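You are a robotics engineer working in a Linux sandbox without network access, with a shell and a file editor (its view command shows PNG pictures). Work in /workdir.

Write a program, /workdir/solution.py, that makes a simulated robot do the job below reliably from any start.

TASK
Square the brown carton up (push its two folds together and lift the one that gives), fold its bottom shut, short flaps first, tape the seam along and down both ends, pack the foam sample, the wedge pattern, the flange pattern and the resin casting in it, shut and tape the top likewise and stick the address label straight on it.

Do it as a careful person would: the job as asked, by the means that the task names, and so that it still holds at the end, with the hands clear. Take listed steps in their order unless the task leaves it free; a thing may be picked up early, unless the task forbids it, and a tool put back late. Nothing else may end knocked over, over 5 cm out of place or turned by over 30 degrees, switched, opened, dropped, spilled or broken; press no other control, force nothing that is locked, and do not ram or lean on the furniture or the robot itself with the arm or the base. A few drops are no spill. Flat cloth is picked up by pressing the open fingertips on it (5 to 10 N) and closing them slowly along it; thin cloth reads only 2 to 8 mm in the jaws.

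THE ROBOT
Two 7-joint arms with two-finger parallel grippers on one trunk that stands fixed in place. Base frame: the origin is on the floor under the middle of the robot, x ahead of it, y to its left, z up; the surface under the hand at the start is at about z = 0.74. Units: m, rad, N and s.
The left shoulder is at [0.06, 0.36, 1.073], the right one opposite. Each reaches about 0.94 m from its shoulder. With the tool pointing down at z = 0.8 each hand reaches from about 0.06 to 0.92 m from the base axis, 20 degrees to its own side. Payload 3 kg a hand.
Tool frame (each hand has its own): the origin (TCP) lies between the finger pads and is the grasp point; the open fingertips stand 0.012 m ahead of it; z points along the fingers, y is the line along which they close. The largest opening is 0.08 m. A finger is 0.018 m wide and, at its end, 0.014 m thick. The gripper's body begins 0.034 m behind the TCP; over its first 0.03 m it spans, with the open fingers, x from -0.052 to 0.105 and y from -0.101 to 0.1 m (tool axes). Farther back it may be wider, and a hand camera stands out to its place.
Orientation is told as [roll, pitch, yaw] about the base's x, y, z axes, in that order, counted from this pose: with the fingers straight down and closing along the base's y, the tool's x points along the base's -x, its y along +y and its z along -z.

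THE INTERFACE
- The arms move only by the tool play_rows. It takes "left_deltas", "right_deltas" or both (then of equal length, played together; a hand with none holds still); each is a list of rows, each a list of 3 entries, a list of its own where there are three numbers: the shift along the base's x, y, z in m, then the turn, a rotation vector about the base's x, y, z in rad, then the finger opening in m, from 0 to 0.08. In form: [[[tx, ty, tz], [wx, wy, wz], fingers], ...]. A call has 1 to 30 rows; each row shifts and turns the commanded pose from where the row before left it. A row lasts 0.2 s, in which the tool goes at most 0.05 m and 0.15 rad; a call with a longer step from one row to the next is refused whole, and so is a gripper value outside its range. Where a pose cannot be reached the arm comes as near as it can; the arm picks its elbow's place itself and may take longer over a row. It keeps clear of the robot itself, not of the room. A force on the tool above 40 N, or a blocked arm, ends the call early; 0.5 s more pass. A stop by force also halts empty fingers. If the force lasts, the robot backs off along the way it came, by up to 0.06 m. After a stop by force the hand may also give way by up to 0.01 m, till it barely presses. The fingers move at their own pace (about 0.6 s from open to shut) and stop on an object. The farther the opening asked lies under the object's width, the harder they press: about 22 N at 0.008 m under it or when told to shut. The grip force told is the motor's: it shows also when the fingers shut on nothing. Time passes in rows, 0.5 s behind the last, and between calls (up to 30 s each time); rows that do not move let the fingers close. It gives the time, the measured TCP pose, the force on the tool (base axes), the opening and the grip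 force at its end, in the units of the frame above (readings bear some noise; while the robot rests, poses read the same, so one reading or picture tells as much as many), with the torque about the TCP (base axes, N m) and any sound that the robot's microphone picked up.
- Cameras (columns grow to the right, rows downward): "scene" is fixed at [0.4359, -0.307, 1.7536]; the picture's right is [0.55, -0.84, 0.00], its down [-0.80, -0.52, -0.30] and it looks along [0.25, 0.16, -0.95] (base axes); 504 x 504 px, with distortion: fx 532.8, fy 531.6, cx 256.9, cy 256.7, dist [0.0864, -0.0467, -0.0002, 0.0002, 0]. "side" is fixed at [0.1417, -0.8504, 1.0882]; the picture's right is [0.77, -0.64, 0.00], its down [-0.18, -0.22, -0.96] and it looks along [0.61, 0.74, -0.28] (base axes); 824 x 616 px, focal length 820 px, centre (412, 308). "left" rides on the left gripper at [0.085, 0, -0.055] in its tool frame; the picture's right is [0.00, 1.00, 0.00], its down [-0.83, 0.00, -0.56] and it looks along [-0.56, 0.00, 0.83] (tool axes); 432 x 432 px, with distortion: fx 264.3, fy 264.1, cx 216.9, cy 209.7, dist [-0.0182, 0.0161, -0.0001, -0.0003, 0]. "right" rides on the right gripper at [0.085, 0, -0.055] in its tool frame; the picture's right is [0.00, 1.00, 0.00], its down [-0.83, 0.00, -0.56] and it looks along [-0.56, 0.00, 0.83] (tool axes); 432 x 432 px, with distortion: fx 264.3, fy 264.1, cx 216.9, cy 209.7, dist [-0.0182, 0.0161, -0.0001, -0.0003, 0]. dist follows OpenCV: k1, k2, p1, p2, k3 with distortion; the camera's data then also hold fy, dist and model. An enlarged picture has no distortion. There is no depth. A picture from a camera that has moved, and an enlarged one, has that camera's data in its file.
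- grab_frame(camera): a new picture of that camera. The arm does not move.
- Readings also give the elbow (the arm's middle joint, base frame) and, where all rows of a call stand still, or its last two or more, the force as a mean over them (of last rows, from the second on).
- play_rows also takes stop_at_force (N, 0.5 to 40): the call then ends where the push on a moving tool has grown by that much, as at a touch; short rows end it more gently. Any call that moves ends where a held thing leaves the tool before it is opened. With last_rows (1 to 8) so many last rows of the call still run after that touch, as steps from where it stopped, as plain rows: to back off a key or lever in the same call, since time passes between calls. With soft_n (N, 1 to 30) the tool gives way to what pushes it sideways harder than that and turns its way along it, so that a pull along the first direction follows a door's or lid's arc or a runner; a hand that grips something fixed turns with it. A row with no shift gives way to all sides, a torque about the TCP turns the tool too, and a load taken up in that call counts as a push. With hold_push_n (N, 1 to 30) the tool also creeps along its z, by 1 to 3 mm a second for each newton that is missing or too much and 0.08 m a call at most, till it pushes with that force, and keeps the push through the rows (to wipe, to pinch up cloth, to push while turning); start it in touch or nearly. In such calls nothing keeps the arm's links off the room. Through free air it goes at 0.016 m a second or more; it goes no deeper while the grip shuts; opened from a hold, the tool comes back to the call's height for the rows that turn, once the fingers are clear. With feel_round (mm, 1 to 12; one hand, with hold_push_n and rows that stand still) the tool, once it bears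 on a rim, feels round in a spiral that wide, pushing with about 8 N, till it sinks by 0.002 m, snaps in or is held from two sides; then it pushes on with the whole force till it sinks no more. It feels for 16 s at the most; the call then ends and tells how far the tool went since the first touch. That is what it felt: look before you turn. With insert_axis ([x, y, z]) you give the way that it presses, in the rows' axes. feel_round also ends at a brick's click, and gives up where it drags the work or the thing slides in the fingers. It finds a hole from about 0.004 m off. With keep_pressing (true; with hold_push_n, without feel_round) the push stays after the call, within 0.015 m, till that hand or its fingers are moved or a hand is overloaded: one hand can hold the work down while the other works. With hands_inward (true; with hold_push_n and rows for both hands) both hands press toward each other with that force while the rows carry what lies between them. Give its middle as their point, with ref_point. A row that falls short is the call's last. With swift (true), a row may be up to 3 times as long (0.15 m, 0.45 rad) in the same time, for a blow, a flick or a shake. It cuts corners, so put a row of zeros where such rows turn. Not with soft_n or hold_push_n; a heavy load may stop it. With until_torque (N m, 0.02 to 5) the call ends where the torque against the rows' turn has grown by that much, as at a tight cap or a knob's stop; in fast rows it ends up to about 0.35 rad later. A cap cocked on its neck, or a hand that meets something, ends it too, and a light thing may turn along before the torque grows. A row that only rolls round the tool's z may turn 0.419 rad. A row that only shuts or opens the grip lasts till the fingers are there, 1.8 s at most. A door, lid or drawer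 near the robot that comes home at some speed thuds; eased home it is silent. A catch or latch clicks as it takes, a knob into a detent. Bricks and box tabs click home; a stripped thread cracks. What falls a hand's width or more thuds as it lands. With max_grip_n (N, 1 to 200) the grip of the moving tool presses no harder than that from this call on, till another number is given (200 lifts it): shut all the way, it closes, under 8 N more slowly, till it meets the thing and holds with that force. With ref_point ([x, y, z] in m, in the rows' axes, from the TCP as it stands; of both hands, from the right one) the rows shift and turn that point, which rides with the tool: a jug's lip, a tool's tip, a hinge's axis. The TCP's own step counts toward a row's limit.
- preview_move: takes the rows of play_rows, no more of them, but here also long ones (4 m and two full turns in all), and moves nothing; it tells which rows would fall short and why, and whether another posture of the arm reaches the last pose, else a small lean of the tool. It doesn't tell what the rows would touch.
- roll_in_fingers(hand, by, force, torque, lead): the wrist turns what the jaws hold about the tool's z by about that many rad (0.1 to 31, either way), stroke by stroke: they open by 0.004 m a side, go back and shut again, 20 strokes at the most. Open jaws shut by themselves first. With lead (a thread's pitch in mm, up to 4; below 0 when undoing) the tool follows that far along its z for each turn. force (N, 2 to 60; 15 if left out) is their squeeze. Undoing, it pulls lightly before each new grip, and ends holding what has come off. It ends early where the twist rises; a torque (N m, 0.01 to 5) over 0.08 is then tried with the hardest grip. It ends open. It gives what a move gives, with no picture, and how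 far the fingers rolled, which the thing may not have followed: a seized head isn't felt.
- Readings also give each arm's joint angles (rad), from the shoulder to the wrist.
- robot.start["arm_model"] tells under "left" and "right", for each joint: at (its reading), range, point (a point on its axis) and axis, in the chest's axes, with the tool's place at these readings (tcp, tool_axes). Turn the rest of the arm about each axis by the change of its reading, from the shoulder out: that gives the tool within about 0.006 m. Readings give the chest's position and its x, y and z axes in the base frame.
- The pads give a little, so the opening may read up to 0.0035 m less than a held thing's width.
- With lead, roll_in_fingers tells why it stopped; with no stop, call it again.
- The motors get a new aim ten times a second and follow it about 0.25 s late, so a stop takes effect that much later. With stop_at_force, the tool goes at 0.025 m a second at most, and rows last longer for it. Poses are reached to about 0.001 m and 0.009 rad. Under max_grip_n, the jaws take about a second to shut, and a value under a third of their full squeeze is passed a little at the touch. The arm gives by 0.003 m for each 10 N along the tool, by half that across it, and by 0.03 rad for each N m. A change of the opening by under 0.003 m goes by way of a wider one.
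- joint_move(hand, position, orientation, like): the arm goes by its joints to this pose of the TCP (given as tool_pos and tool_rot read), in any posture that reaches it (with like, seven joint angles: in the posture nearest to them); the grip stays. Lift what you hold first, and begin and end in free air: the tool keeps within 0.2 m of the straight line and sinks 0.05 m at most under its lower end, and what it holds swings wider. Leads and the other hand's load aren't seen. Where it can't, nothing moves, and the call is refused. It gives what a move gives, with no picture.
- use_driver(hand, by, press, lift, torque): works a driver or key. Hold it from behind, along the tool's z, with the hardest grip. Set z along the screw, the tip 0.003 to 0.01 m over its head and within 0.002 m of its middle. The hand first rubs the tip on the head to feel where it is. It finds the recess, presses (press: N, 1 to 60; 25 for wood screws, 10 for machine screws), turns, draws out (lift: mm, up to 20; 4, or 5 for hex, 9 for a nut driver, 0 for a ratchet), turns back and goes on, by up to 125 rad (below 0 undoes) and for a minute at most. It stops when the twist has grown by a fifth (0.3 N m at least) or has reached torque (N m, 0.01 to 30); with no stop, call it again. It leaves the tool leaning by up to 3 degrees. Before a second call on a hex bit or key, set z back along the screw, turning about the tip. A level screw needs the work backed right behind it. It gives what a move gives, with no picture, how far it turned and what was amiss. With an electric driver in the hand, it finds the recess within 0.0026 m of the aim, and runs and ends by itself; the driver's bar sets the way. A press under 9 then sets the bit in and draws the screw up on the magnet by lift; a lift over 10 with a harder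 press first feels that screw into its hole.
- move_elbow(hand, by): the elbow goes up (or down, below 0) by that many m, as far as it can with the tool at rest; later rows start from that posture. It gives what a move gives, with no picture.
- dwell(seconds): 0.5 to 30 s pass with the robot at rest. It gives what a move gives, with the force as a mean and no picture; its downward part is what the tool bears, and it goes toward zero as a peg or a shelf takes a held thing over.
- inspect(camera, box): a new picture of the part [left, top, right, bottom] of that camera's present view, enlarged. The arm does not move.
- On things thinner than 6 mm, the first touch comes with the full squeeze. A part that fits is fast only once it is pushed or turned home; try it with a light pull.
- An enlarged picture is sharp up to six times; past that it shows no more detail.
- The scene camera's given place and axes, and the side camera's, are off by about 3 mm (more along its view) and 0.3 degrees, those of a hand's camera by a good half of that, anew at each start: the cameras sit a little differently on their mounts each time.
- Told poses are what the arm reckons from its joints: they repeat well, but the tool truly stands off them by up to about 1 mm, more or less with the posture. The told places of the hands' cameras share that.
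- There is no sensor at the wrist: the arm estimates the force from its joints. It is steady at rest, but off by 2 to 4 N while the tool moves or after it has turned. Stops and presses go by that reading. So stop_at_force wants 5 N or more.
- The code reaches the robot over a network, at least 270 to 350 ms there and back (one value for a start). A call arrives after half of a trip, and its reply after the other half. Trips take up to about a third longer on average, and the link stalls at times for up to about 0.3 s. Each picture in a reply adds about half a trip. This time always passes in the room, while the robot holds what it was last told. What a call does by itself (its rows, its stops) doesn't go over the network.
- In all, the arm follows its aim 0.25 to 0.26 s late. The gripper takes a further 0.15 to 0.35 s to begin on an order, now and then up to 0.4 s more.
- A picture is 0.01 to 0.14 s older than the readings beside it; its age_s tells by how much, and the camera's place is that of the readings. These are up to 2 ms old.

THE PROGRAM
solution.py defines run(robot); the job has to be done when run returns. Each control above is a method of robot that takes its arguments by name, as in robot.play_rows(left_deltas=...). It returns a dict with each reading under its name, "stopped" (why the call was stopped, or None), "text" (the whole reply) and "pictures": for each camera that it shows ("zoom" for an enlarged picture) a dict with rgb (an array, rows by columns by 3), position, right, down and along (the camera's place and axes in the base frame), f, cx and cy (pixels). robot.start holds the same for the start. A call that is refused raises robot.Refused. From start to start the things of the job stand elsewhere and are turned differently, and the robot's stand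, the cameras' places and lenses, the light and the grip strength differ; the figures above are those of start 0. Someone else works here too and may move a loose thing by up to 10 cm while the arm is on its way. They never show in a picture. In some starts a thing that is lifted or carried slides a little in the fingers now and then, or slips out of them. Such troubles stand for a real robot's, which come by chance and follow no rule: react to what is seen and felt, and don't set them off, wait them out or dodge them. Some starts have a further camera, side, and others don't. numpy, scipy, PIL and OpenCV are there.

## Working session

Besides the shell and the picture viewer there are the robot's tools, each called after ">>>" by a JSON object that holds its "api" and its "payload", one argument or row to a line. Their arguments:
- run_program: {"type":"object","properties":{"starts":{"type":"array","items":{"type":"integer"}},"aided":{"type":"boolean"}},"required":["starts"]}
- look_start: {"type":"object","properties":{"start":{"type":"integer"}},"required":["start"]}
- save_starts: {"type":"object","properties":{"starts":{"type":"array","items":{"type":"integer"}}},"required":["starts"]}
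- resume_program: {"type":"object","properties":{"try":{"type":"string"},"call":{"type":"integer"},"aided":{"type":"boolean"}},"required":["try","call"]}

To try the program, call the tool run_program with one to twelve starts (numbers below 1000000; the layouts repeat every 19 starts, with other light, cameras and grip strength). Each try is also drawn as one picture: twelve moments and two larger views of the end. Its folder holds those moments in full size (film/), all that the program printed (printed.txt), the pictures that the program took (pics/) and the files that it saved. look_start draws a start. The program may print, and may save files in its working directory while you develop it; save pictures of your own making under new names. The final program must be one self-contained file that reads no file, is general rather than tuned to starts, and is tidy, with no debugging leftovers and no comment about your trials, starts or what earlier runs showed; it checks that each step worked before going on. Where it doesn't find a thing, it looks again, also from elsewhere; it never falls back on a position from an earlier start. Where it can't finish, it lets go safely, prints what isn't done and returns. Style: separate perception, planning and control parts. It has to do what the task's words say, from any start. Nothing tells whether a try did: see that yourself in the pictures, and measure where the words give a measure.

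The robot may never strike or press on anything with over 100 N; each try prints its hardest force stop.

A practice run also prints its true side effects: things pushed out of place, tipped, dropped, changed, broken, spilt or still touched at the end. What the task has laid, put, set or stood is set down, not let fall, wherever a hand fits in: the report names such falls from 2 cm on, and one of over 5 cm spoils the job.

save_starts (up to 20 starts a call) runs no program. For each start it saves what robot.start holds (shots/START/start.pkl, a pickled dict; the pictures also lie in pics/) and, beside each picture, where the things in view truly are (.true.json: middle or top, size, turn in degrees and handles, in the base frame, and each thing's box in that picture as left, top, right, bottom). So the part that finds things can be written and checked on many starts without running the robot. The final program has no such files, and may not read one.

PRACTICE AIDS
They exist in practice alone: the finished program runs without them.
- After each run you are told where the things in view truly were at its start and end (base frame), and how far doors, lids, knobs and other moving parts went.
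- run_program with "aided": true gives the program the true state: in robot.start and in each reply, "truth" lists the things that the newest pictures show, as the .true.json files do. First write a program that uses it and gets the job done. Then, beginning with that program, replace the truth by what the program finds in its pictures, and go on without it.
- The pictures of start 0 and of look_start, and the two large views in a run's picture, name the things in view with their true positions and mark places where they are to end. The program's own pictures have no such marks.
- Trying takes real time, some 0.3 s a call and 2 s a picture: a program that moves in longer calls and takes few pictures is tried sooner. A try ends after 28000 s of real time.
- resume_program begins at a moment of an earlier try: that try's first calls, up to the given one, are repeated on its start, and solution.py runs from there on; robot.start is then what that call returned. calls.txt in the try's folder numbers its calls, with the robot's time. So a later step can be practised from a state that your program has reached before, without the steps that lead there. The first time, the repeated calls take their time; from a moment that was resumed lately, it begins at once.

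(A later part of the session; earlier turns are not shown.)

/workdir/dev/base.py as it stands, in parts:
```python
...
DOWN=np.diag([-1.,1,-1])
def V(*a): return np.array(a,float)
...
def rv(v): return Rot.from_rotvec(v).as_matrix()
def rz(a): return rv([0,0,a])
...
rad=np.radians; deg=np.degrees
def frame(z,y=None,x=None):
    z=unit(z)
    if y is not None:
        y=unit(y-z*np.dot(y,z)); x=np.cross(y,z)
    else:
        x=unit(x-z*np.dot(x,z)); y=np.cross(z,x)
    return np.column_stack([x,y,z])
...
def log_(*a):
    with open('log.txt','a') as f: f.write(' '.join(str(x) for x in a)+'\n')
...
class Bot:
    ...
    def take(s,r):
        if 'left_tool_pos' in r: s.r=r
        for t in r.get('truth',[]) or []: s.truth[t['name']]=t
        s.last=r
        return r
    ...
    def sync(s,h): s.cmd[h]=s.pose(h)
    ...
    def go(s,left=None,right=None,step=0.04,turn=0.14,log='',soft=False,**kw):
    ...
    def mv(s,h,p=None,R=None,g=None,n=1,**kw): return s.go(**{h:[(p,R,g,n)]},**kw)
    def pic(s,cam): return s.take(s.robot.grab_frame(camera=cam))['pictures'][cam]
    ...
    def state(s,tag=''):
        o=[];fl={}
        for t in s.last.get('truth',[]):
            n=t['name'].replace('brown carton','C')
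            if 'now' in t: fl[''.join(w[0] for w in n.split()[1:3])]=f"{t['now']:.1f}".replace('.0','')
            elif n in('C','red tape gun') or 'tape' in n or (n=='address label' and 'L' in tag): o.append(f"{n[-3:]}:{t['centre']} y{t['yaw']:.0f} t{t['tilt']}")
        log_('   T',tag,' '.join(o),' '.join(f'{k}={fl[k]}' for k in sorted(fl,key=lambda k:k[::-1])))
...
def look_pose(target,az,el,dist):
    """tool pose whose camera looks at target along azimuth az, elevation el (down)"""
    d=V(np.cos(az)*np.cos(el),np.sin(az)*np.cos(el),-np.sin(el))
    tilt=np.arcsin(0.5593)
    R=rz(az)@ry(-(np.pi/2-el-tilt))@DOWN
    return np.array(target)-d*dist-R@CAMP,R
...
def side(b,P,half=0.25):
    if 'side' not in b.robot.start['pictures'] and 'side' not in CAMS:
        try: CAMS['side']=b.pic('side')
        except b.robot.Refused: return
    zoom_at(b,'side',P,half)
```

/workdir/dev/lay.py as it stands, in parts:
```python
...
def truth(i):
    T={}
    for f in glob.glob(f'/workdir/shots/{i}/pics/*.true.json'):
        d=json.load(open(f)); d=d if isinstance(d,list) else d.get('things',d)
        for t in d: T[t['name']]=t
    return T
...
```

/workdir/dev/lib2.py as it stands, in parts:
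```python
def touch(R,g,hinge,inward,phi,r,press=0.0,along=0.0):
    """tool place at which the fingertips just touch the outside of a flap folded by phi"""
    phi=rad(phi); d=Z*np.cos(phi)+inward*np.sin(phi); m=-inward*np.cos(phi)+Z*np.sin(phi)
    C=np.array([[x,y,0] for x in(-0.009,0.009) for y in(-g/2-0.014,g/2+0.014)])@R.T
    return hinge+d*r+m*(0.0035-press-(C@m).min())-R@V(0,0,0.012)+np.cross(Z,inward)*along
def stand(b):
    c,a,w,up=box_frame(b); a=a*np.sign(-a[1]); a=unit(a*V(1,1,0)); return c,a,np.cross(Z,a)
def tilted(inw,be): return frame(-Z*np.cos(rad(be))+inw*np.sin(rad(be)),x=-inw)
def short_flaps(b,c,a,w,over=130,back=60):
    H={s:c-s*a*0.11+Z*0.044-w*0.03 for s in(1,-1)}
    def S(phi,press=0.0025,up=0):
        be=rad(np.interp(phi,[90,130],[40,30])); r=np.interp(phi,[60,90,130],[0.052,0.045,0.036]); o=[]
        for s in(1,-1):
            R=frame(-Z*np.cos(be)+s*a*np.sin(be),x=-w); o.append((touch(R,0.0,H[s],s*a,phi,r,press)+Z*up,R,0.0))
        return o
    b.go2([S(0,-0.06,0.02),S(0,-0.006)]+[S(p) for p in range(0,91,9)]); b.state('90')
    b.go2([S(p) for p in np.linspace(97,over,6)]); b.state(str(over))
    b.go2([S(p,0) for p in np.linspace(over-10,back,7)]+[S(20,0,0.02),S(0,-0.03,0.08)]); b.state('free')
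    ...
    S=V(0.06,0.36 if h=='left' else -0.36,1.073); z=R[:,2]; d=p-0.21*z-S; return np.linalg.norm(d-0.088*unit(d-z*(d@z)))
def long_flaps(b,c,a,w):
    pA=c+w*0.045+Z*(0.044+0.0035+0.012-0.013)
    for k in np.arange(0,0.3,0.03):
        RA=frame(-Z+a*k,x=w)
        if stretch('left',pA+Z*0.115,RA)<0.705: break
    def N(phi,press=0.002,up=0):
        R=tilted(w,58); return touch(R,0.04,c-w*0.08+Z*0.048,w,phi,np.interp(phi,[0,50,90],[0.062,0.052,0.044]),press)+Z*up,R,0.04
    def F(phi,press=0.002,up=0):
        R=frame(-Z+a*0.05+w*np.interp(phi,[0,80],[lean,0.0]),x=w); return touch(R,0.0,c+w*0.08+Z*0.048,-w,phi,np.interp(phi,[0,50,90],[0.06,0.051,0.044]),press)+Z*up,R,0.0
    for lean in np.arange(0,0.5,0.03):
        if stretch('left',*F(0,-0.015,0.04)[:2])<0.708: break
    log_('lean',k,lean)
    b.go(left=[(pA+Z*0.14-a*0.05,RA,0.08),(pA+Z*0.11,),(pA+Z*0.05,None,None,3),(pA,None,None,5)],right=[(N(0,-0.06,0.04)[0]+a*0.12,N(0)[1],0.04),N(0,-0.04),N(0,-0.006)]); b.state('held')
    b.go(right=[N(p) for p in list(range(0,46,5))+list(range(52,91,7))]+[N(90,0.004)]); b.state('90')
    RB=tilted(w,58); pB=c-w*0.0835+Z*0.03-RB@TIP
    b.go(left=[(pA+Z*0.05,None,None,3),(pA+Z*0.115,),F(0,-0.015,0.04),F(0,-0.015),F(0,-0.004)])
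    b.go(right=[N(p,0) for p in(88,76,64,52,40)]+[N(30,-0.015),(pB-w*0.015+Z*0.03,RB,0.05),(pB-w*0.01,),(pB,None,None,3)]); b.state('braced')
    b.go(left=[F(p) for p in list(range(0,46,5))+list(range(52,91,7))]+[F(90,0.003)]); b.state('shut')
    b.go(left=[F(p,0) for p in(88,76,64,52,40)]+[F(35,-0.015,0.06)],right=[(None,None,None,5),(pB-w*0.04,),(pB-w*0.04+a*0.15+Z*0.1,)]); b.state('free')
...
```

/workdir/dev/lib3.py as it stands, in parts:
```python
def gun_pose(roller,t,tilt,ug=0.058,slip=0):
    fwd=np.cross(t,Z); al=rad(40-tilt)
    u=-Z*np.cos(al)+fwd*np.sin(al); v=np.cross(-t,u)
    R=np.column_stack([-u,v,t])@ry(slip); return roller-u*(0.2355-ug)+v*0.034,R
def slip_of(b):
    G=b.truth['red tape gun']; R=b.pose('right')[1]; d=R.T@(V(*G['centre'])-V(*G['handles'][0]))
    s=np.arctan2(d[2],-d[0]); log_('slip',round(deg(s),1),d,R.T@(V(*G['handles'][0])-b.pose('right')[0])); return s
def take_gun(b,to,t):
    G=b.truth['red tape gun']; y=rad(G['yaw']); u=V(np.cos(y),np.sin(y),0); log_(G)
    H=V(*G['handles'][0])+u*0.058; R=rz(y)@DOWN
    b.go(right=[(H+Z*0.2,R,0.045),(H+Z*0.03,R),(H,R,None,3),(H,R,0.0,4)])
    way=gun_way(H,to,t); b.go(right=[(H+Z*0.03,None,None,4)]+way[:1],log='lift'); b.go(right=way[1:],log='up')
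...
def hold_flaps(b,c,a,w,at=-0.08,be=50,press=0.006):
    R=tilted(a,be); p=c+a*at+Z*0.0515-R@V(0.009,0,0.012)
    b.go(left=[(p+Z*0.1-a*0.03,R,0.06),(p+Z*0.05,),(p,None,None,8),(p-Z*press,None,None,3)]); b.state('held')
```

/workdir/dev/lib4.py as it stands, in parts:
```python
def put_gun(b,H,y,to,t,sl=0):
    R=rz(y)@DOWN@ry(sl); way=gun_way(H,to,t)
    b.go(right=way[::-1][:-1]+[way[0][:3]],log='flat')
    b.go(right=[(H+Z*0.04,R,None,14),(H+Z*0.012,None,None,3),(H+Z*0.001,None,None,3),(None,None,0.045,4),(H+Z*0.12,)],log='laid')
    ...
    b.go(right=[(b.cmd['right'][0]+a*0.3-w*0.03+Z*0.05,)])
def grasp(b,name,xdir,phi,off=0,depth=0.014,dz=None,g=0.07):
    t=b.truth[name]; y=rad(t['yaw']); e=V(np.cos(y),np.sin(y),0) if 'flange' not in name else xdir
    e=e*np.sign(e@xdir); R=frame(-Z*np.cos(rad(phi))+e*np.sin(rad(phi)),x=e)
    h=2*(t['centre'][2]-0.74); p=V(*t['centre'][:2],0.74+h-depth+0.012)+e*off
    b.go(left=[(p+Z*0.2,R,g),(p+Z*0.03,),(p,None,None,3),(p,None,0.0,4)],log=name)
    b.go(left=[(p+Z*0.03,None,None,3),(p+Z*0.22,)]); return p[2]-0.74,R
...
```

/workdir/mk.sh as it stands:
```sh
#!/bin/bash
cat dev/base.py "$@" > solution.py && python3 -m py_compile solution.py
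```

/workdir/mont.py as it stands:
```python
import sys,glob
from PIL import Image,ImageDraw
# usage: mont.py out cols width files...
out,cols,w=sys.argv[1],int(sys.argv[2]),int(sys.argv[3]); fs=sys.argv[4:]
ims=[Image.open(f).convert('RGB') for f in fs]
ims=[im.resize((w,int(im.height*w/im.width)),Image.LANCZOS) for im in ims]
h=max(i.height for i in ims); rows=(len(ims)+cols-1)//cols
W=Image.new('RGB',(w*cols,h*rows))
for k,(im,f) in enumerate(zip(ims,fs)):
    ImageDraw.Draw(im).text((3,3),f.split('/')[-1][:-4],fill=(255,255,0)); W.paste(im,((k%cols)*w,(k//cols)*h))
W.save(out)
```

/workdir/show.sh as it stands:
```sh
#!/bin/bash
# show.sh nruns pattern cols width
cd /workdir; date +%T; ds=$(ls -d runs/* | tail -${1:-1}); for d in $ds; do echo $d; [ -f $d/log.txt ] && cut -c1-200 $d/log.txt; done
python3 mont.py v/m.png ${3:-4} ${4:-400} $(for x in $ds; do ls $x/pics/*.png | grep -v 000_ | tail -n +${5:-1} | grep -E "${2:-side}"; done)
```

```bash
cd /workdir; ./show.sh 1 'left' 4 430 2 | sed -E 's/ (bb|fb|lb|rb|bw|lw|rw)=[0-9.]+//g'
```

```text
07:25:24
runs/034_start3
[273]  l p601,100,1050 e0.7,0.1,0.0 a10 F-0,1,0 M-0.2,-0.1,-0.1 w30.0  
[284] flange pattern l p560,241,770 e0.2,0.4,2.5 a3 F-3,-0,12 M0.1,-0.5,-0.7 w32.5  
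[287]  l p560,242,989 e-0.1,1.0,0.7 a6 F-4,-1,7 M0.1,-0.5,-0.7 w32.5  
[290]  l p567,-167,902 e-0.3,0.5,1.5 a6 F-3,-1,8 M0.1,-0.5,-0.6 w32.5  
[293]  l p566,-167,818 e-0.6,0.5,0.4 a6 F-4,-1,7 M0.1,-0.6,-0.7 w32.5  
   T  C:[0.668, -0.179, 0.79] y-98 t90 bt=-33.2 rt=-0
[295]  l p567,-166,779 e-0.0,0.8,0.9 a6 F0,-1,-0 M0.2,0.1,-0.0 w32.5  
   T  C:[0.668, -0.179, 0.79] y-98 t90 bt=-33.2 rt=-0
0.778
[297]  l p567,-166,778 e-0.0,0.8,0.4 a6 F0,-1,0 M0.2,0.0,-0.0 w44.5  
[300]  l p566,-166,980 e-0.4,1.3,0.5 a7 F1,0,-0 M0.2,0.1,-0.1 w44.5  
   T  C:[0.668, -0.179, 0.79] y-98 t90 bt=-33.2 ft=-30.5 lt=0 rt=-0
flange pattern -0.00033920625570112433 -0.018982095276127195 0.759 66.0 0
[308] resin casting l p481,98,772 e-0.6,0.6,0.5 a9 F-0,-0,-1 M0.0,0.1,0.2 w35.0  
[310]  l p481,99,993 e-0.7,0.8,1.3 a6 F-1,-0,-2 M0.1,-0.0,0.1 w34.8  
[314]  l p612,-173,902 e-0.7,0.7,2.1 a6 F0,-0,-0 M0.1,0.1,0.1 w34.8  
[316]  l p612,-173,823 e-0.2,0.7,1.1 a7 F2,-0,-0 M0.1,0.3,0.1 w35.0  
   T  C:[0.668, -0.179, 0.79] y-98 t90 ft=-30.5 rt=-0
[318]  l p613,-174,786 e0.1,-0.0,4.5 a5 F0,0,4 M-0.1,-0.1,0.1 w35.0  
   > the left forearm leant on something, up to 12 N
   T  C:[0.682, -0.191, 0.79] y-101 t90 ft=-30.4 lt=0
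0.782
[321]  l p612,-174,787 e0.0,-0.3,4.7 a4 F-1,0,0 M-0.1,-0.1,0.1 w46.7  
   > the left forearm leant on something, up to 9 N
[323]  l p612,-172,981 e-0.4,1.6,1.4 a4 F-2,0,0 M-0.1,-0.3,0.0 w46.7  
   T  C:[0.682, -0.191, 0.79] y-101 t90 bt=-33.1 ft=-30.4 lt=-0.1 rt=-0
resin casting -0.00034992846049231437 0.03857656944982289 0.769 172.0 16
[331] wedge pattern l p612,116,766 e-0.5,1.2,1.6 a6 F-0,0,-1 M0.1,-0.2,0.1 w0.0  
[333]  l p612,117,986 e-0.4,2.0,1.6 a7 F-1,1,-2 M-0.0,-0.3,-0.1 w0.0  
[336]  l p593,-216,902 e-0.5,1.1,1.6 a6 F-0,0,-0 M0.0,-0.0,0.1 w0.0  
[339]  l p593,-219,828 e-0.8,-2.4,8.4 a8 F-1,1,-0 M-0.1,-0.1,0.2 w0.0  
   > the left wrist leant on something, up to 18 N
   T  C:[0.696, -0.195, 0.79] y-101 t90 bt=-46.8 ft=-30.3 rt=-0
[340]  l p594,-220,828 e0.3,-3.2,48.2 a12 F-0,0,-1 M-0.1,-0.1,-0.1 w0.0  STOP stopped in row 1 (left hand): the arm was blocked (forearm on somethin
   > the left wrist leant on something, up to 39 N
   > hardest press of base, trunk or arm so far: 38 N
   T  C:[0.698, -0.196, 0.79] y-101 t90 bt=-48 ft=-30.3 rt=-0
0.7798917010639519
[342]  l p594,-220,828 e0.1,0.3,0.1 a4 F0,0,-1 M-0.1,-0.0,-0.1 w12.0  
   > hardest press of base, trunk or arm so far: 38 N
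[345]  l p594,-217,979 e-0.1,0.3,-1.0 a5 F-0,-0,-0 M0.1,-0.0,-0.0 w12.0  
   > the left wrist leant on something, up to 16 N
   > hardest press of base, trunk or arm so far: 38 N
   T  C:[0.7, -0.194, 0.79] y-100 t90 bt=-33.1 ft=-30.3 lt=0.6 rt=-0
wedge pattern -0.34384618123492733 -0.03254050016191595 0.753 -134.0 0
[348] foam sample l p737,-65,890 e0.4,0.5,122.1 a0 F-2,-0,4 M-0.0,0.0,-0.2 w69.5  STOP stopped in row 10 (left hand): the force on the tool passed its limit 
   > hardest press of base, trunk or arm so far: 38 N
   T abort C:[0.7, -0.194, 0.79] y-100 t90 bt=-33 ft=-31.8 lt=1.3
wall 81.36673617362976
```

```bash
cd /workdir
python3 - <<'E'
s=open('dev/lib4.py').read()
s=s[:s.index('def grasp')]+'''def grasp(b,name,xdir,phi,off=0,depth=0.013,g=0.07):
    for k in range(2):
        t=b.truth[name]; y=rad(t['yaw']); e=V(np.cos(y),np.sin(y),0) if 'flange' not in name else xdir
        e=e*np.sign(e@xdir); R=frame(-Z*np.cos(rad(phi))+e*np.sin(rad(phi)),x=e)
        h=2*(t['centre'][2]-0.74); p=V(*t['centre'][:2],0.74+h-depth+0.012)+e*off
        b.go(left=[(p+Z*0.2,R,g)]*(1-k)+[(p+Z*0.06,R)]); b.pic('left')
    b.go(left=[(p+Z*0.03,),(p,None,None,3),(p,None,0.0,4)],log=name)
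    b.go(left=[(p+Z*0.03,None,None,3),(p+Z*0.22,)]); return p[2]-0.74,R
def inbox(c,a,w,th,ph,z,clear=0.004,da=None):
    R=rv(w*rad(-th))@rv(a*rad(ph))@frame(-Z,x=w); t=rad(abs(th))
    if da is None: da=np.sign(th)*(0.11-0.1*np.cos(t)+0.034*np.sin(t)-clear)
    p=c+a*da-w*np.interp(ph,[5,12],[0.02,0.011]); return V(p[0],p[1],z),R
def pack(b,name,th,ph,half,push=None):
    b.pic('scene'); c,a,w=stand(b)
    hz,_=grasp(b,name,w,ph); g=b.r['left_gripper_width']
    z=0.748+hz*np.cos(rad(th))+half*abs(np.sin(rad(th)))+0.002; I=lambda *k,**kw:inbox(c,a,w,*k,**kw)
    b.go(left=[I(0,ph,1.0),I(0,ph,0.90)]); b.go(left=[I(0,ph,z+0.05),I(th,ph,z+0.036),I(th,ph,z+0.02)],step=0.012,turn=0.08); b.state()
    b.go(left=[I(th,ph,z)],stop_at_force=7); log_(z)
    b.go(left=[(None,None,g+0.012,4),I(th,ph,0.812)+(None,3)])
    if push:
        t0,p0=push; s=-np.sign(t0)
        b.go(left=[I(t0,p0,0.806)+(0.0,4),I(t0,p0,0.798)],turn=0.1); b.go(left=[I(t0,p0,0.778)],stop_at_force=7)
        b.go(left=[I(0,5,0.778,da=s*0.005)+(None,3)]+[(None,None,x,2) for x in(0.02,0.04,0.06,0.08)]+[(None,None,0.05,2)],turn=0.08,log='pushed'); ph=5
    b.go(left=[I(0,ph,0.83)+(None,4),I(0,ph,0.98)]); b.state()
    b.pic('left'); c,a,w=stand(b); t=b.truth[name]; d=V(*t['centre'])-c; log_(name,round(d@a,3),round(d@w,3),t['centre'][2],t['yaw'],t['tilt'])
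'''
open('dev/lib4.py','w').write(s)
E
cat > dev/e8.py <<'E'
def main(b,n):
    b.pic('scene')
    b.mv('left',V(0.6,0.1,1.05),DOWN); b.pic('left')
    pack(b,'resin casting',-25,12,0.018,(6,5))
    pack(b,'flange pattern',6,5,0.027,(-13,8))
    pack(b,'wedge pattern',6,5,0.018)
E
./mk.sh dev/lib1.py dev/lib2.py dev/lib3.py dev/lib4.py dev/e8.py
```

```text
(no output)
```

>>> {"api": "resume_program", "payload": {
  "try": "033_start3",
  "call": 92,
  "aided": true
}}

```text
start 3: the program ran to its end; ended at 376 s after 49 calls; force stops 0; side effects: none; picture: runs/035_start3/film.png
truly, at the start (base frame, m): brown carton middle [0.65, -0.22, 0.742], turned -90.0 degrees; foam sample middle [0.761, -0.072, 0.755], turned -11.0 degrees; brown carton inside top [0.608, -0.22, 0.823], turned -90.0 degrees; wedge pattern middle [0.612, 0.115, 0.753], turned -134.0 degrees; flange pattern middle [0.59, -0.012, 0.755], turned 66.0 degrees; resin casting middle [0.489, 0.086, 0.757], turned 122.0 degrees; address label middle [0.805, 0.04, 0.815], turned -90.0 degrees; brown carton back bottom flap middle [0.561, -0.38, 0.751], turned to 0.0 degrees (shut 90.0, open 0.0); brown carton right bottom flap middle [0.565, -0.41, 0.745], turned to -0.0 degrees (shut 90.0, open 0.0); brown carton back wall middle [0.65, -0.38, 0.751], turned to 178.0 degrees (shut 90.0, open 0.0); brown carton right wall middle [0.65, -0.41, 0.745], turned to 2.0 degrees (shut 90.0, open 0.0); brown carton front bottom flap middle [0.561, -0.22, 0.742], turned to 0.0 degrees (shut 90.0, open 0.0); brown carton left bottom flap middle [0.565, -0.19, 0.748], turned to 0.0 degrees (shut 90.0, open 0.0); brown carton back top flap middle [0.739, -0.38, 0.751], turned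 to 0.0 degrees (shut 90.0, open 0.0); brown carton right top flap middle [0.735, -0.41, 0.745], turned to -0.0 degrees (shut 90.0, open 0.0); brown carton left wall middle [0.65, -0.19, 0.748], turned to 2.0 degrees (shut 90.0, open 0.0)
truly, at the end (base frame, m): brown carton middle [0.668, -0.179, 0.79], turned -98.0 degrees; foam sample middle [0.761, -0.072, 0.755], turned -11.0 degrees; brown carton inside top [0.587, -0.167, 0.748], turned -98.0 degrees; wedge pattern middle [0.567, -0.184, 0.759], turned 175.0 degrees; flange pattern middle [0.554, -0.245, 0.762], turned 72.0 degrees; resin casting middle [0.585, -0.093, 0.764], turned 174.0 degrees; address label middle [0.805, 0.04, 0.815], turned -90.0 degrees; brown carton back top flap middle [0.483, -0.157, 0.872], turned to -33.2 degrees (shut 90.0, open 0.0); brown carton right top flap middle [0.571, -0.28, 0.875], turned to -0.0 degrees (shut 90.0, open 0.0); brown carton left top flap middle [0.602, -0.058, 0.875], turned to 0.0 degrees (shut 90.0, open 0.0); brown carton front top flap middle [0.688, -0.181, 0.873], turned to -30.4 degrees (shut 90.0, open 0.0); brown carton back wall middle [0.505, -0.16, 0.79], turned to 91.7 degrees (shut 90.0, open 0.0); brown carton right wall middle [0.571, -0.28, 0.79], turned to 88.3 degrees (shut 90.0, open 0.0); brown carton left wall middle [0.602, -0.059, 0.79], turned to 88.3 degrees (shut 90.0, open 0.0); brown carton back bottom flap middle [0.545, -0.166, 0.742], turned to 90.0 degrees (shut 90.0, open 0.0); brown carton right bottom flap middle [0.575, -0.24, 0.746], turned to 89.8 degrees (shut 90.0, open 0.0)
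truly, parts that move: brown carton back bottom flap turns from 90 (shut) to 0 (open) degrees: 0 at the start, 0 to 90 on the way, 90 at the end; brown carton right bottom flap turns from 90 (shut) to 0 (open) degrees: -0 at the start, -0 to 89.8 on the way, 89.8 at the end; brown carton back wall turns from 90 (shut) to 0 (open) degrees: 178 at the start, 91.7 to 178 on the way, 91.7 at the end; brown carton right wall turns from 90 (shut) to 0 (open) degrees: 2 at the start, 2 to 88.3 on the way, 88.3 at the end; brown carton front bottom flap turns from 90 (shut) to 0 (open) degrees: 0 at the start, 0 to 90.1 on the way, 90.1 at the end; brown carton left bottom flap turns from 90 (shut) to 0 (open) degrees: 0 at the start, 0 to 89.8 on the way, 89.8 at the end; brown carton back top flap turns from 90 (shut) to 0 (open) degrees: 0 at the start, -33.2 to 0 on the way, -33.2 at the end; brown carton right top flap turns from 90 (shut) to 0 (open) degrees: -0 at the start, -0 to -0 on the way, -0 at the end
```

```bash
cd /workdir; ./show.sh 1 'left' 5 360 2 | sed -E 's/ (bb|fb|lb|rb|bw|lw|rw)=[0-9.]+//g'
```

```text
07:42:33
runs/035_start3
[273]  l p601,100,1050 e0.7,0.1,0.0 a10 F-0,1,0 M-0.2,-0.1,-0.1 w30.0  
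[283]  l p489,85,833 e-0.3,-1.4,-0.2 a11 F-3,-0,6 M0.2,-0.4,-0.5 w70.0  
[285]  l p489,85,833 e0.0,-1.2,-0.1 a8 F-2,-0,6 M0.2,-0.4,-0.5 w70.0  
[288] resin casting l p489,85,772 e0.0,-1.2,-0.5 a8 F-2,-0,7 M0.1,-0.4,-0.6 w35.5  
[291]  l p489,85,992 e0.2,-1.1,-0.5 a12 F-2,-2,5 M0.3,-0.4,-0.5 w35.5  
[295]  l p576,-170,900 e-0.1,-1.8,0.5 a4 F-3,-2,7 M0.3,-0.4,-0.7 w35.5  
[299]  l p580,-140,808 e-0.4,-1.1,-0.0 a5 F-3,-2,6 M0.1,-0.3,-0.7 w35.5  
   T  C:[0.668, -0.179, 0.79] y-98 t90 bt=-33.2 ft=-30.5 lt=0
[300]  l p580,-140,788 e0.3,-1.2,0.1 a7 F0,1,-1 M-0.1,0.0,-0.2 w35.5  
0.7875152856835421
[303]  l p580,-140,812 e0.2,-1.1,-0.5 a7 F0,1,-0 M-0.1,0.1,-0.1 w47.5  
[305]  l p566,-179,798 e-0.0,-1.4,0.2 a10 F0,1,-0 M-0.2,0.1,-0.0 w0.0  
[307]  l p565,-179,778 e-0.3,-1.7,0.2 a10 F-1,-0,1 M-0.0,-0.1,0.0 w0.0  
[312] pushed l p568,-164,778 e0.5,-1.3,0.1 a9 F-1,-1,0 M0.1,-0.2,-0.1 w50.0  
[315]  l p567,-168,981 e0.1,-0.6,1.2 a8 F-1,-2,1 M0.1,-0.1,-0.0 w50.0  
   T  C:[0.668, -0.179, 0.79] y-98 t90 bt=-33.2 ft=-30.4 lt=0 rt=-0
resin casting -0.076 -0.012 0.764 174.0 0
[320]  l p560,240,829 e0.0,-0.5,0.1 a9 F-1,-0,2 M-0.1,-0.2,0.0 w70.0  
[321]  l p560,240,829 e0.1,-0.8,0.1 a10 F-2,-0,1 M-0.0,-0.1,0.0 w70.0  
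[325] flange pattern l p560,240,771 e0.5,-1.4,1.7 a12 F-1,0,5 M0.1,-0.3,-0.1 w32.8  
[328]  l p560,240,989 e-0.5,-1.0,0.2 a8 F-1,-1,-0 M0.1,-0.2,-0.0 w31.5  
[332]  l p567,-168,901 e0.4,-1.0,1.1 a6 F-2,1,2 M-0.1,-0.2,-0.1 w31.5  
[334]  l p566,-178,802 e0.6,-1.1,0.3 a8 F-2,-0,2 M-0.0,-0.1,-0.0 w31.5  
   T  C:[0.668, -0.179, 0.79] y-98 t90 bt=-33.2 ft=-30.4 rt=-0
[336]  l p566,-179,782 e0.5,-1.4,0.2 a8 F0,0,-1 M0.1,0.0,0.1 w31.5  
0.7816634034739066
[339]  l p566,-178,812 e0.1,-0.7,0.1 a8 F0,-0,-2 M0.1,-0.1,0.2 w43.5  
[340]  l p573,-153,798 e0.4,-1.1,0.3 a11 F1,0,-2 M0.1,-0.0,0.1 w0.0  
[342]  l p573,-153,778 e0.4,-0.9,0.2 a10 F0,-1,2 M0.0,0.1,0.0 w0.0  
[347] pushed l p566,-174,779 e0.1,-1.6,0.8 a12 F-0,-0,1 M0.0,0.1,-0.1 w50.0  
[350]  l p567,-168,980 e0.5,-0.8,-0.3 a14 F0,-0,0 M0.1,0.1,0.0 w50.0  
   T  C:[0.668, -0.179, 0.79] y-98 t90 bt=-33.2 ft=-30.4 lt=0 rt=-0
flange pattern 0.079 -0.022 0.762 72.0 0
[354]  l p612,114,825 e0.1,-0.9,0.2 a11 F1,-1,-0 M-0.0,0.1,-0.1 w70.0  
[356]  l p634,164,825 e-0.6,-1.8,0.0 a13 F-1,-1,0 M0.0,0.0,-0.1 w70.0  
[360] wedge pattern l p635,165,765 e-0.3,-1.2,0.2 a12 F0,-1,1 M0.1,0.1,-0.1 w35.0  
[362]  l p635,165,985 e-0.4,-1.3,-0.2 a12 F1,-1,-2 M0.1,0.2,-0.1 w34.8  
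[366]  l p567,-168,901 e-0.3,-0.7,1.0 a7 F-1,-0,1 M-0.0,-0.0,-0.1 w34.8  
[369]  l p565,-178,797 e-0.5,-1.0,0.7 a11 F-0,0,-0 M0.0,0.1,-0.0 w34.8  
   T  C:[0.668, -0.179, 0.79] y-98 t90 bt=-33.2 ft=-30.4 rt=-0
[370]  l p565,-178,776 e-0.3,-0.6,-0.3 a13 F-1,0,1 M-0.0,0.0,0.0 w34.8  
0.7767445597230246
[373]  l p565,-178,813 e-0.1,-0.6,0.6 a11 F0,-2,0 M0.2,-0.1,-0.1 w46.7  
[375]  l p567,-167,980 e-0.1,-0.0,0.3 a11 F0,-1,-0 M-0.0,0.1,-0.1 w46.7  
   T  C:[0.668, -0.179, 0.79] y-98 t90 bt=-33.2 ft=-30.4 lt=0 rt=-0
wedge pattern 0.017 -0.018 0.759 175.0 6
wall 168.41680073738098
```

View /workdir/v/m.png

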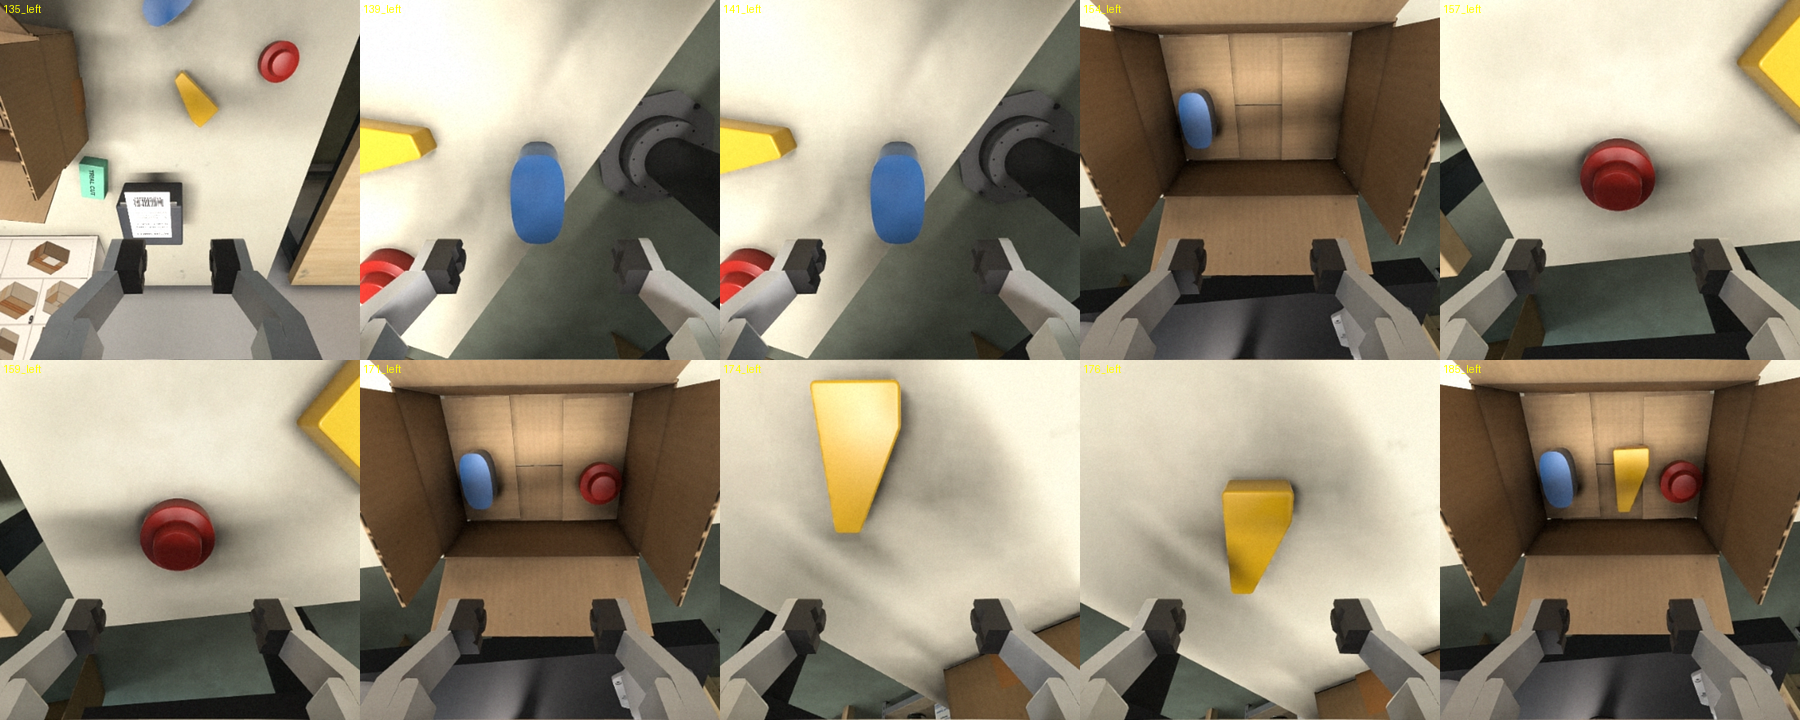

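```bash
cd /workdir
python3 - <<'E'
s=open('dev/lib2.py').read()
s=s.replace("def short_flaps(b,c,a,w,over=130,back=60):\n    H={s:c-s*a*0.11+Z*0.044-w*0.03","def short_flaps(b,c,a,w,over=130,back=60,dw=0.03):\n    H={s:c-s*a*0.11+Z*0.044-w*dw")
s=s.replace("def long_flaps(b,c,a,w):","def long_flaps(b,c,a,w,n0=0,f0=0):")
s=s.replace("""        R=frame(-Z+a*0.05+w*np.interp(phi,[0,80],[lean,0.0]),x=w); return touch(""","""        k=np.interp(phi,[f0,80],[lean,0.0]); R=frame(-Z+a*0.05+w*k,x=w)
        if rad(phi)<np.arctan(k):
            d=Z*np.cos(rad(phi))-w*np.sin(rad(phi)); return c+w*(0.0835-press)+Z*(0.048+up)+d*0.08+R[:,2]*0.02-R@V(-0.009,0,0.012),R,0.0
        return touch(""")
s=s.replace("np.arange(0,0.5,0.03)","np.arange(0,0.8,0.03)").replace("F(0,-0.015,0.04)","F(f0,-0.012,0.04)").replace("F(0,-0.015),F(0,-0.004)","F(f0,-0.012),F(f0,-0.004)")
s=s.replace("N(0,-0.06,0.04)","N(n0,-0.06,0.04)").replace("N(0,-0.04),N(0,-0.006)","N(n0,-0.04),N(n0,-0.006)").replace("[N(p) for p in list(range(0,46,5))","[N(p) for p in list(range(n0,46,5))").replace("[F(p) for p in list(range(0,46,5))","[F(p) for p in list(range(f0,46,5))")
open('dev/lib2.py','w').write(s)
E
cat > dev/lib5.py <<'E'
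def tape(b,c,a,w,last=-32):
    top=c[2]+0.0515; E=c+a*0.1135; E[2]=top; F=E-a*0.227
    take_gun(b,E+a*0.07+Z*0.0,w); b.pic('scene'); sl=slip_of(b)
    G=lambda P,t:gun_pose(P,w,t,0.059,sl)
    hold_flaps(b,c,a,w,-0.09,50,0.005)
    b.go(right=[G(E+a*0.03-Z*0.05,42),G(E+a*0.012-Z*0.05,42)+(None,3),G(E-Z*0.05,42)+(None,4),(None,None,None,2)],log='wall')
    b.go(right=[G(E+Z*0.002,42)+(None,8),G(E-a*0.003+Z*0.0105,40)+(None,2),G(E-a*0.015+Z*0.0105,35)+(None,2),G(E-a*0.03+Z*0.007,25)+(None,3),G(E-a*0.06+Z*0.007,22)+(None,3)],log='on top'); b.state()
    p=b.cmd['left'][0]; b.go(left=[(p+Z*0.03-a*0.02,None,None,2),(V(0.6,0.28,1.1),)])
    b.go(right=[G(F+Z*0.007,22)+(None,14)]+[G(F+0.009*(Z*np.cos(t)-a*np.sin(t)),22-47*t/(np.pi/2))+(None,2) for t in rad(V(15,30,45,60,75,90))]+[G(F-a*0.014-Z*0.008,last)+(None,3)],log='corner'); b.state()
    R=frame(-Z,x=w); p=c-a*0.02+w*0.05; p[2]=top+0.012
    way=[(V(0.66,0.2,1.12),R,0.0),(V(0.66,0.0,1.08),),(p+Z*0.13,),(p+Z*0.02,),(p,None,None,3),(p-Z*0.005,None,None,3)]
    b.go(left=way[:2]); b.go(left=way[2:]); b.state('held')
    b.go(right=[G(F-a*0.007-Z*0.008,last)+(None,3),G(F-a*0.007-Z*0.058,last)+(None,8),(None,None,None,2)],log='down'); b.state('down')
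    b.go(right=[G(F-a*0.012-Z*0.058,last)+(None,2)])
    b.go(left=[(p+Z*0.02,None,None,2)]+way[:3][::-1])
    b.go(right=[G(F-a*0.012-Z*0.058,t) for t in range(last+6,21,6)]); b.state('cut')
    b.go(right=[G(F-a*0.04-Z*0.05,18)+(None,3),G(F-a*0.05+Z*0.04,30)+(None,4),G(F+a*0.05+Z*0.07,40)+(None,4)]); b.state('away')
    return E
E
cat > dev/e9.py <<'E'
def main(b,n):
    b.go(left=[(V(0.55,0.1,1.02),rz(rad(-100))@DOWN)]); b.pic('scene'); c,a,w=stand(b); b.showq=True
    short_flaps(b,c,a,w,120,60,0.055); b.pic('scene'); c,a,w=stand(b)
    long_flaps(b,c,a,w,-34,-31); b.go(left=[(V(0.6,0.1,1.05),rz(rad(-100))@DOWN)]); b.pic('scene'); c,a,w=stand(b)
    E=tape(b,c,a,w)
    put_gun(b,V(0.662,-0.679,0.769),rad(10),E+a*0.06+Z*0.04,w); b.state('gun'); side(b,c,0.2)
    p,R=look_pose(c+Z*0.03,rad(-120),rad(35),0.4); b.mv('left',p,R,soft=True); b.pic('left')
E
./mk.sh dev/lib[1-5].py dev/e9.py; tail -1 runs/035_start3/calls.txt
```

```text
141 375.4 s grab_frame
```

>>> {"api": "resume_program", "payload": {
  "try": "035_start3",
  "call": 141,
  "aided": true
}}

```text
start 3: the program ran to its end; ended at 381 s after 3 calls; force stops 0; side effects: none; picture: runs/036_start3/film.png
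truly, at the start (base frame, m): brown carton middle [0.65, -0.22, 0.742], turned -90.0 degrees; foam sample middle [0.761, -0.072, 0.755], turned -11.0 degrees; brown carton inside top [0.608, -0.22, 0.823], turned -90.0 degrees; wedge pattern middle [0.612, 0.115, 0.753], turned -134.0 degrees; flange pattern middle [0.59, -0.012, 0.755], turned 66.0 degrees; resin casting middle [0.489, 0.086, 0.757], turned 122.0 degrees; address label middle [0.805, 0.04, 0.815], turned -90.0 degrees; brown carton back bottom flap middle [0.561, -0.38, 0.751], turned to 0.0 degrees (shut 90.0, open 0.0); brown carton right bottom flap middle [0.565, -0.41, 0.745], turned to -0.0 degrees (shut 90.0, open 0.0); brown carton back wall middle [0.65, -0.38, 0.751], turned to 178.0 degrees (shut 90.0, open 0.0); brown carton right wall middle [0.65, -0.41, 0.745], turned to 2.0 degrees (shut 90.0, open 0.0); brown carton front bottom flap middle [0.561, -0.22, 0.742], turned to 0.0 degrees (shut 90.0, open 0.0); brown carton left bottom flap middle [0.565, -0.19, 0.748], turned to 0.0 degrees (shut 90.0, open 0.0); brown carton back top flap middle [0.739, -0.38, 0.751], turned to 0.0 degrees (shut 90.0, open 0.0); brown carton right top flap middle [0.735, -0.41, 0.745], turned to -0.0 degrees (shut 90.0, open 0.0); brown carton left wall middle [0.65, -0.19, 0.748], turned to 2.0 degrees (shut 90.0, open 0.0)
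truly, at the end (base frame, m): brown carton middle [0.668, -0.179, 0.79], turned -98.0 degrees; foam sample middle [0.761, -0.072, 0.755], turned -11.0 degrees; brown carton inside top [0.587, -0.167, 0.748], turned -98.0 degrees; wedge pattern middle [0.612, 0.115, 0.753], turned -134.0 degrees; flange pattern middle [0.564, -0.171, 0.759], turned 75.0 degrees; resin casting middle [0.471, 0.077, 0.757], turned 113.0 degrees; address label middle [0.805, 0.04, 0.815], turned -90.0 degrees; brown carton left top flap middle [0.602, -0.059, 0.875], turned to 0.0 degrees (shut 90.0, open 0.0); brown carton right top flap middle [0.571, -0.28, 0.875], turned to -0.0 degrees (shut 90.0, open 0.0); brown carton left wall middle [0.602, -0.059, 0.79], turned to 88.3 degrees (shut 90.0, open 0.0); brown carton back top flap middle [0.483, -0.157, 0.872], turned to -33.2 degrees (shut 90.0, open 0.0); brown carton right wall middle [0.571, -0.28, 0.79], turned to 88.3 degrees (shut 90.0, open 0.0); brown carton left bottom flap middle [0.597, -0.099, 0.746], turned to 89.8 degrees (shut 90.0, open 0.0); brown carton back wall middle [0.505, -0.16, 0.79], turned to 91.7 degrees (shut 90.0, open 0.0); brown carton front top flap middle [0.688, -0.182, 0.873], turned to -30.4 degrees (shut 90.0, open 0.0); brown carton right bottom flap middle [0.575, -0.24, 0.746], turned to 89.8 degrees (shut 90.0, open 0.0)
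truly, parts that move: brown carton back bottom flap turns from 90 (shut) to 0 (open) degrees: 0 at the start, 0 to 90 on the way, 90 at the end; brown carton right bottom flap turns from 90 (shut) to 0 (open) degrees: -0 at the start, -0 to 89.8 on the way, 89.8 at the end; brown carton back wall turns from 90 (shut) to 0 (open) degrees: 178 at the start, 91.7 to 178 on the way, 91.7 at the end; brown carton right wall turns from 90 (shut) to 0 (open) degrees: 2 at the start, 2 to 88.3 on the way, 88.3 at the end; brown carton front bottom flap turns from 90 (shut) to 0 (open) degrees: 0 at the start, 0 to 90.1 on the way, 90.1 at the end; brown carton left bottom flap turns from 90 (shut) to 0 (open) degrees: 0 at the start, 0 to 89.8 on the way, 89.8 at the end; brown carton back top flap turns from 90 (shut) to 0 (open) degrees: 0 at the start, -33.2 to 0 on the way, -33.2 at the end; brown carton right top flap turns from 90 (shut) to 0 (open) degrees: -0 at the start, -0 to -0 on the way, -0 at the end
```

```bash
cd /workdir; ./show.sh 1 'left|zoom' 3 600 8 | sed -E 's/ (bb|fb|lb|rb|bw|lw|rw)=[0-9.]+//g'
```

```text
08:10:16
runs/036_start3
[378]  l p550,99,1020 e-0.2,-1.0,0.0 a3 F1,0,-2 M-0.1,0.1,0.1 w47.3  
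[381]  l p554,68,974 e11.7,158.3,120.9 a980 F1,2,-3 M-0.2,0.4,0.2 w0.0 q1.0,0.3,-0.6,1.9,0.5,1.2,-0.9 
[381]  r p459,-419,979 e-63.2,-184.3,126.1 a584 F-0,-1,2 M0.0,0.1,-0.0 w0.0 q-1.8,0.2,1.3,2.4,-2.6,-0.6,2.1 
   > right hand out of reach, approached as far as the arm can: row 7 (row 7: joint 6, 7 at its end (1 is at the shoulder); short by 0.005 m and 0.035 rad)
   T abort C:[0.668, -0.179, 0.79] y-98 t90 bt=-33.2 ft=-30.4 lt=0 rt=-0
wall 8.539920806884766Traceback (most recent call last):
  File "/workdir/mont.py", line 7, in <module>
    h=max(i.height for i in ims); rows=(len(ims)+cols-1)//cols
ValueError: max() iterable argument is empty
```

```bash
cd /workdir
cat >> dev/lib5.py <<'E'
def home(b,h,p=None,yaw=0):
    p=(V(0.52,0.22,1.05) if h=='left' else V(0.52,-0.48,1.05)) if p is None else p
    like=[0.3,0.0,0.0,2.1,0,1.0,0.3+rad(yaw)] if h=='left' else [-0.3,0.0,0.0,2.1,0,1.0,-0.3+rad(yaw)]
    r=b.take(b.robot.joint_move(hand=h,position=p.tolist(),orientation=[0,0,float(rad(yaw))],like=like)); b.sync(h); log_('home',h,r['time'],r[h+'_joint angles'],r['stopped'])
E
sed -i "s/^    b.go(left=\[(V(0.55,0.1,1.02),rz(rad(-100))@DOWN)\]); b.pic/    home(b,'right'); home(b,'left'); b.pic/" dev/e9.py; ./mk.sh dev/lib[1-5].py dev/e9.py
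```

```text
(no output)
```

>>> {"api": "resume_program", "payload": {
  "try": "035_start3",
  "call": 141,
  "aided": true
}}

```text
start 3: the program ran to its end; ended at 515 s after 38 calls; force stops 0; side effects: none; picture: runs/037_start3/film.png
truly, at the start (base frame, m): brown carton middle [0.65, -0.22, 0.742], turned -90.0 degrees; foam sample middle [0.761, -0.072, 0.755], turned -11.0 degrees; brown carton inside top [0.608, -0.22, 0.823], turned -90.0 degrees; wedge pattern middle [0.612, 0.115, 0.753], turned -134.0 degrees; flange pattern middle [0.59, -0.012, 0.755], turned 66.0 degrees; resin casting middle [0.489, 0.086, 0.757], turned 122.0 degrees; address label middle [0.805, 0.04, 0.815], turned -90.0 degrees; brown carton back bottom flap middle [0.561, -0.38, 0.751], turned to 0.0 degrees (shut 90.0, open 0.0); brown carton right bottom flap middle [0.565, -0.41, 0.745], turned to -0.0 degrees (shut 90.0, open 0.0); brown carton back wall middle [0.65, -0.38, 0.751], turned to 178.0 degrees (shut 90.0, open 0.0); brown carton right wall middle [0.65, -0.41, 0.745], turned to 2.0 degrees (shut 90.0, open 0.0); brown carton front bottom flap middle [0.561, -0.22, 0.742], turned to 0.0 degrees (shut 90.0, open 0.0); brown carton left bottom flap middle [0.565, -0.19, 0.748], turned to 0.0 degrees (shut 90.0, open 0.0); brown carton back top flap middle [0.739, -0.38, 0.751], turned to 0.0 degrees (shut 90.0, open 0.0); brown carton right top flap middle [0.735, -0.41, 0.745], turned to -0.0 degrees (shut 90.0, open 0.0); brown carton left wall middle [0.65, -0.19, 0.748], turned to 2.0 degrees (shut 90.0, open 0.0)
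truly, at the end (base frame, m): brown carton middle [0.67, -0.188, 0.79], turned -96.0 degrees; foam sample middle [0.761, -0.072, 0.755], turned -11.0 degrees; wedge pattern middle [0.612, 0.115, 0.753], turned -134.0 degrees; resin casting middle [0.471, 0.077, 0.757], turned 113.0 degrees; address label middle [0.805, 0.04, 0.815], turned -90.0 degrees; red tape gun middle [0.696, -0.655, 0.769], turned 10.0 degrees; brown carton left top flap middle [0.596, -0.11, 0.834], turned to 89.9 degrees (shut 90.0, open 0.0); brown carton left wall middle [0.6, -0.07, 0.79], turned to 88.9 degrees (shut 90.0, open 0.0); label feeder middle [0.831, 0.04, 0.777], turned -90.0 degrees; brown carton front top flap middle [0.63, -0.184, 0.838], turned to 89.9 degrees (shut 90.0, open 0.0); brown carton back top flap middle [0.547, -0.178, 0.838], turned to 90.2 degrees (shut 90.0, open 0.0); brown carton left bottom flap middle [0.597, -0.11, 0.745], turned to 89.7 degrees (shut 90.0, open 0.0); brown carton right top flap middle [0.58, -0.252, 0.834], turned to 89.9 degrees (shut 90.0, open 0.0); brown carton front bottom flap middle [0.63, -0.184, 0.742], turned to 90.0 degrees (shut 90.0, open 0.0); brown carton back wall middle [0.507, -0.174, 0.79], turned to 91.1 degrees (shut 90.0, open 0.0); brown carton back bottom flap middle [0.547, -0.178, 0.742], turned to 90.0 degrees (shut 90.0, open 0.0)
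truly, parts that move: brown carton back bottom flap turns from 90 (shut) to 0 (open) degrees: 0 at the start, 0 to 90 on the way, 90 at the end; brown carton right bottom flap turns from 90 (shut) to 0 (open) degrees: -0 at the start, -0 to 89.8 on the way, 89.7 at the end; brown carton back wall turns from 90 (shut) to 0 (open) degrees: 178 at the start, 91.1 to 178 on the way, 91.1 at the end; brown carton right wall turns from 90 (shut) to 0 (open) degrees: 2 at the start, 2 to 88.9 on the way, 88.9 at the end; brown carton front bottom flap turns from 90 (shut) to 0 (open) degrees: 0 at the start, 0 to 90.1 on the way, 90 at the end; brown carton left bottom flap turns from 90 (shut) to 0 (open) degrees: 0 at the start, 0 to 89.8 on the way, 89.7 at the end; brown carton back top flap turns from 90 (shut) to 0 (open) degrees: 0 at the start, -33.2 to 90.3 on the way, 90.2 at the end; brown carton right top flap turns from 90 (shut) to 0 (open) degrees: -0 at the start, -0 to 114.5 on the way, 89.9 at the end
```

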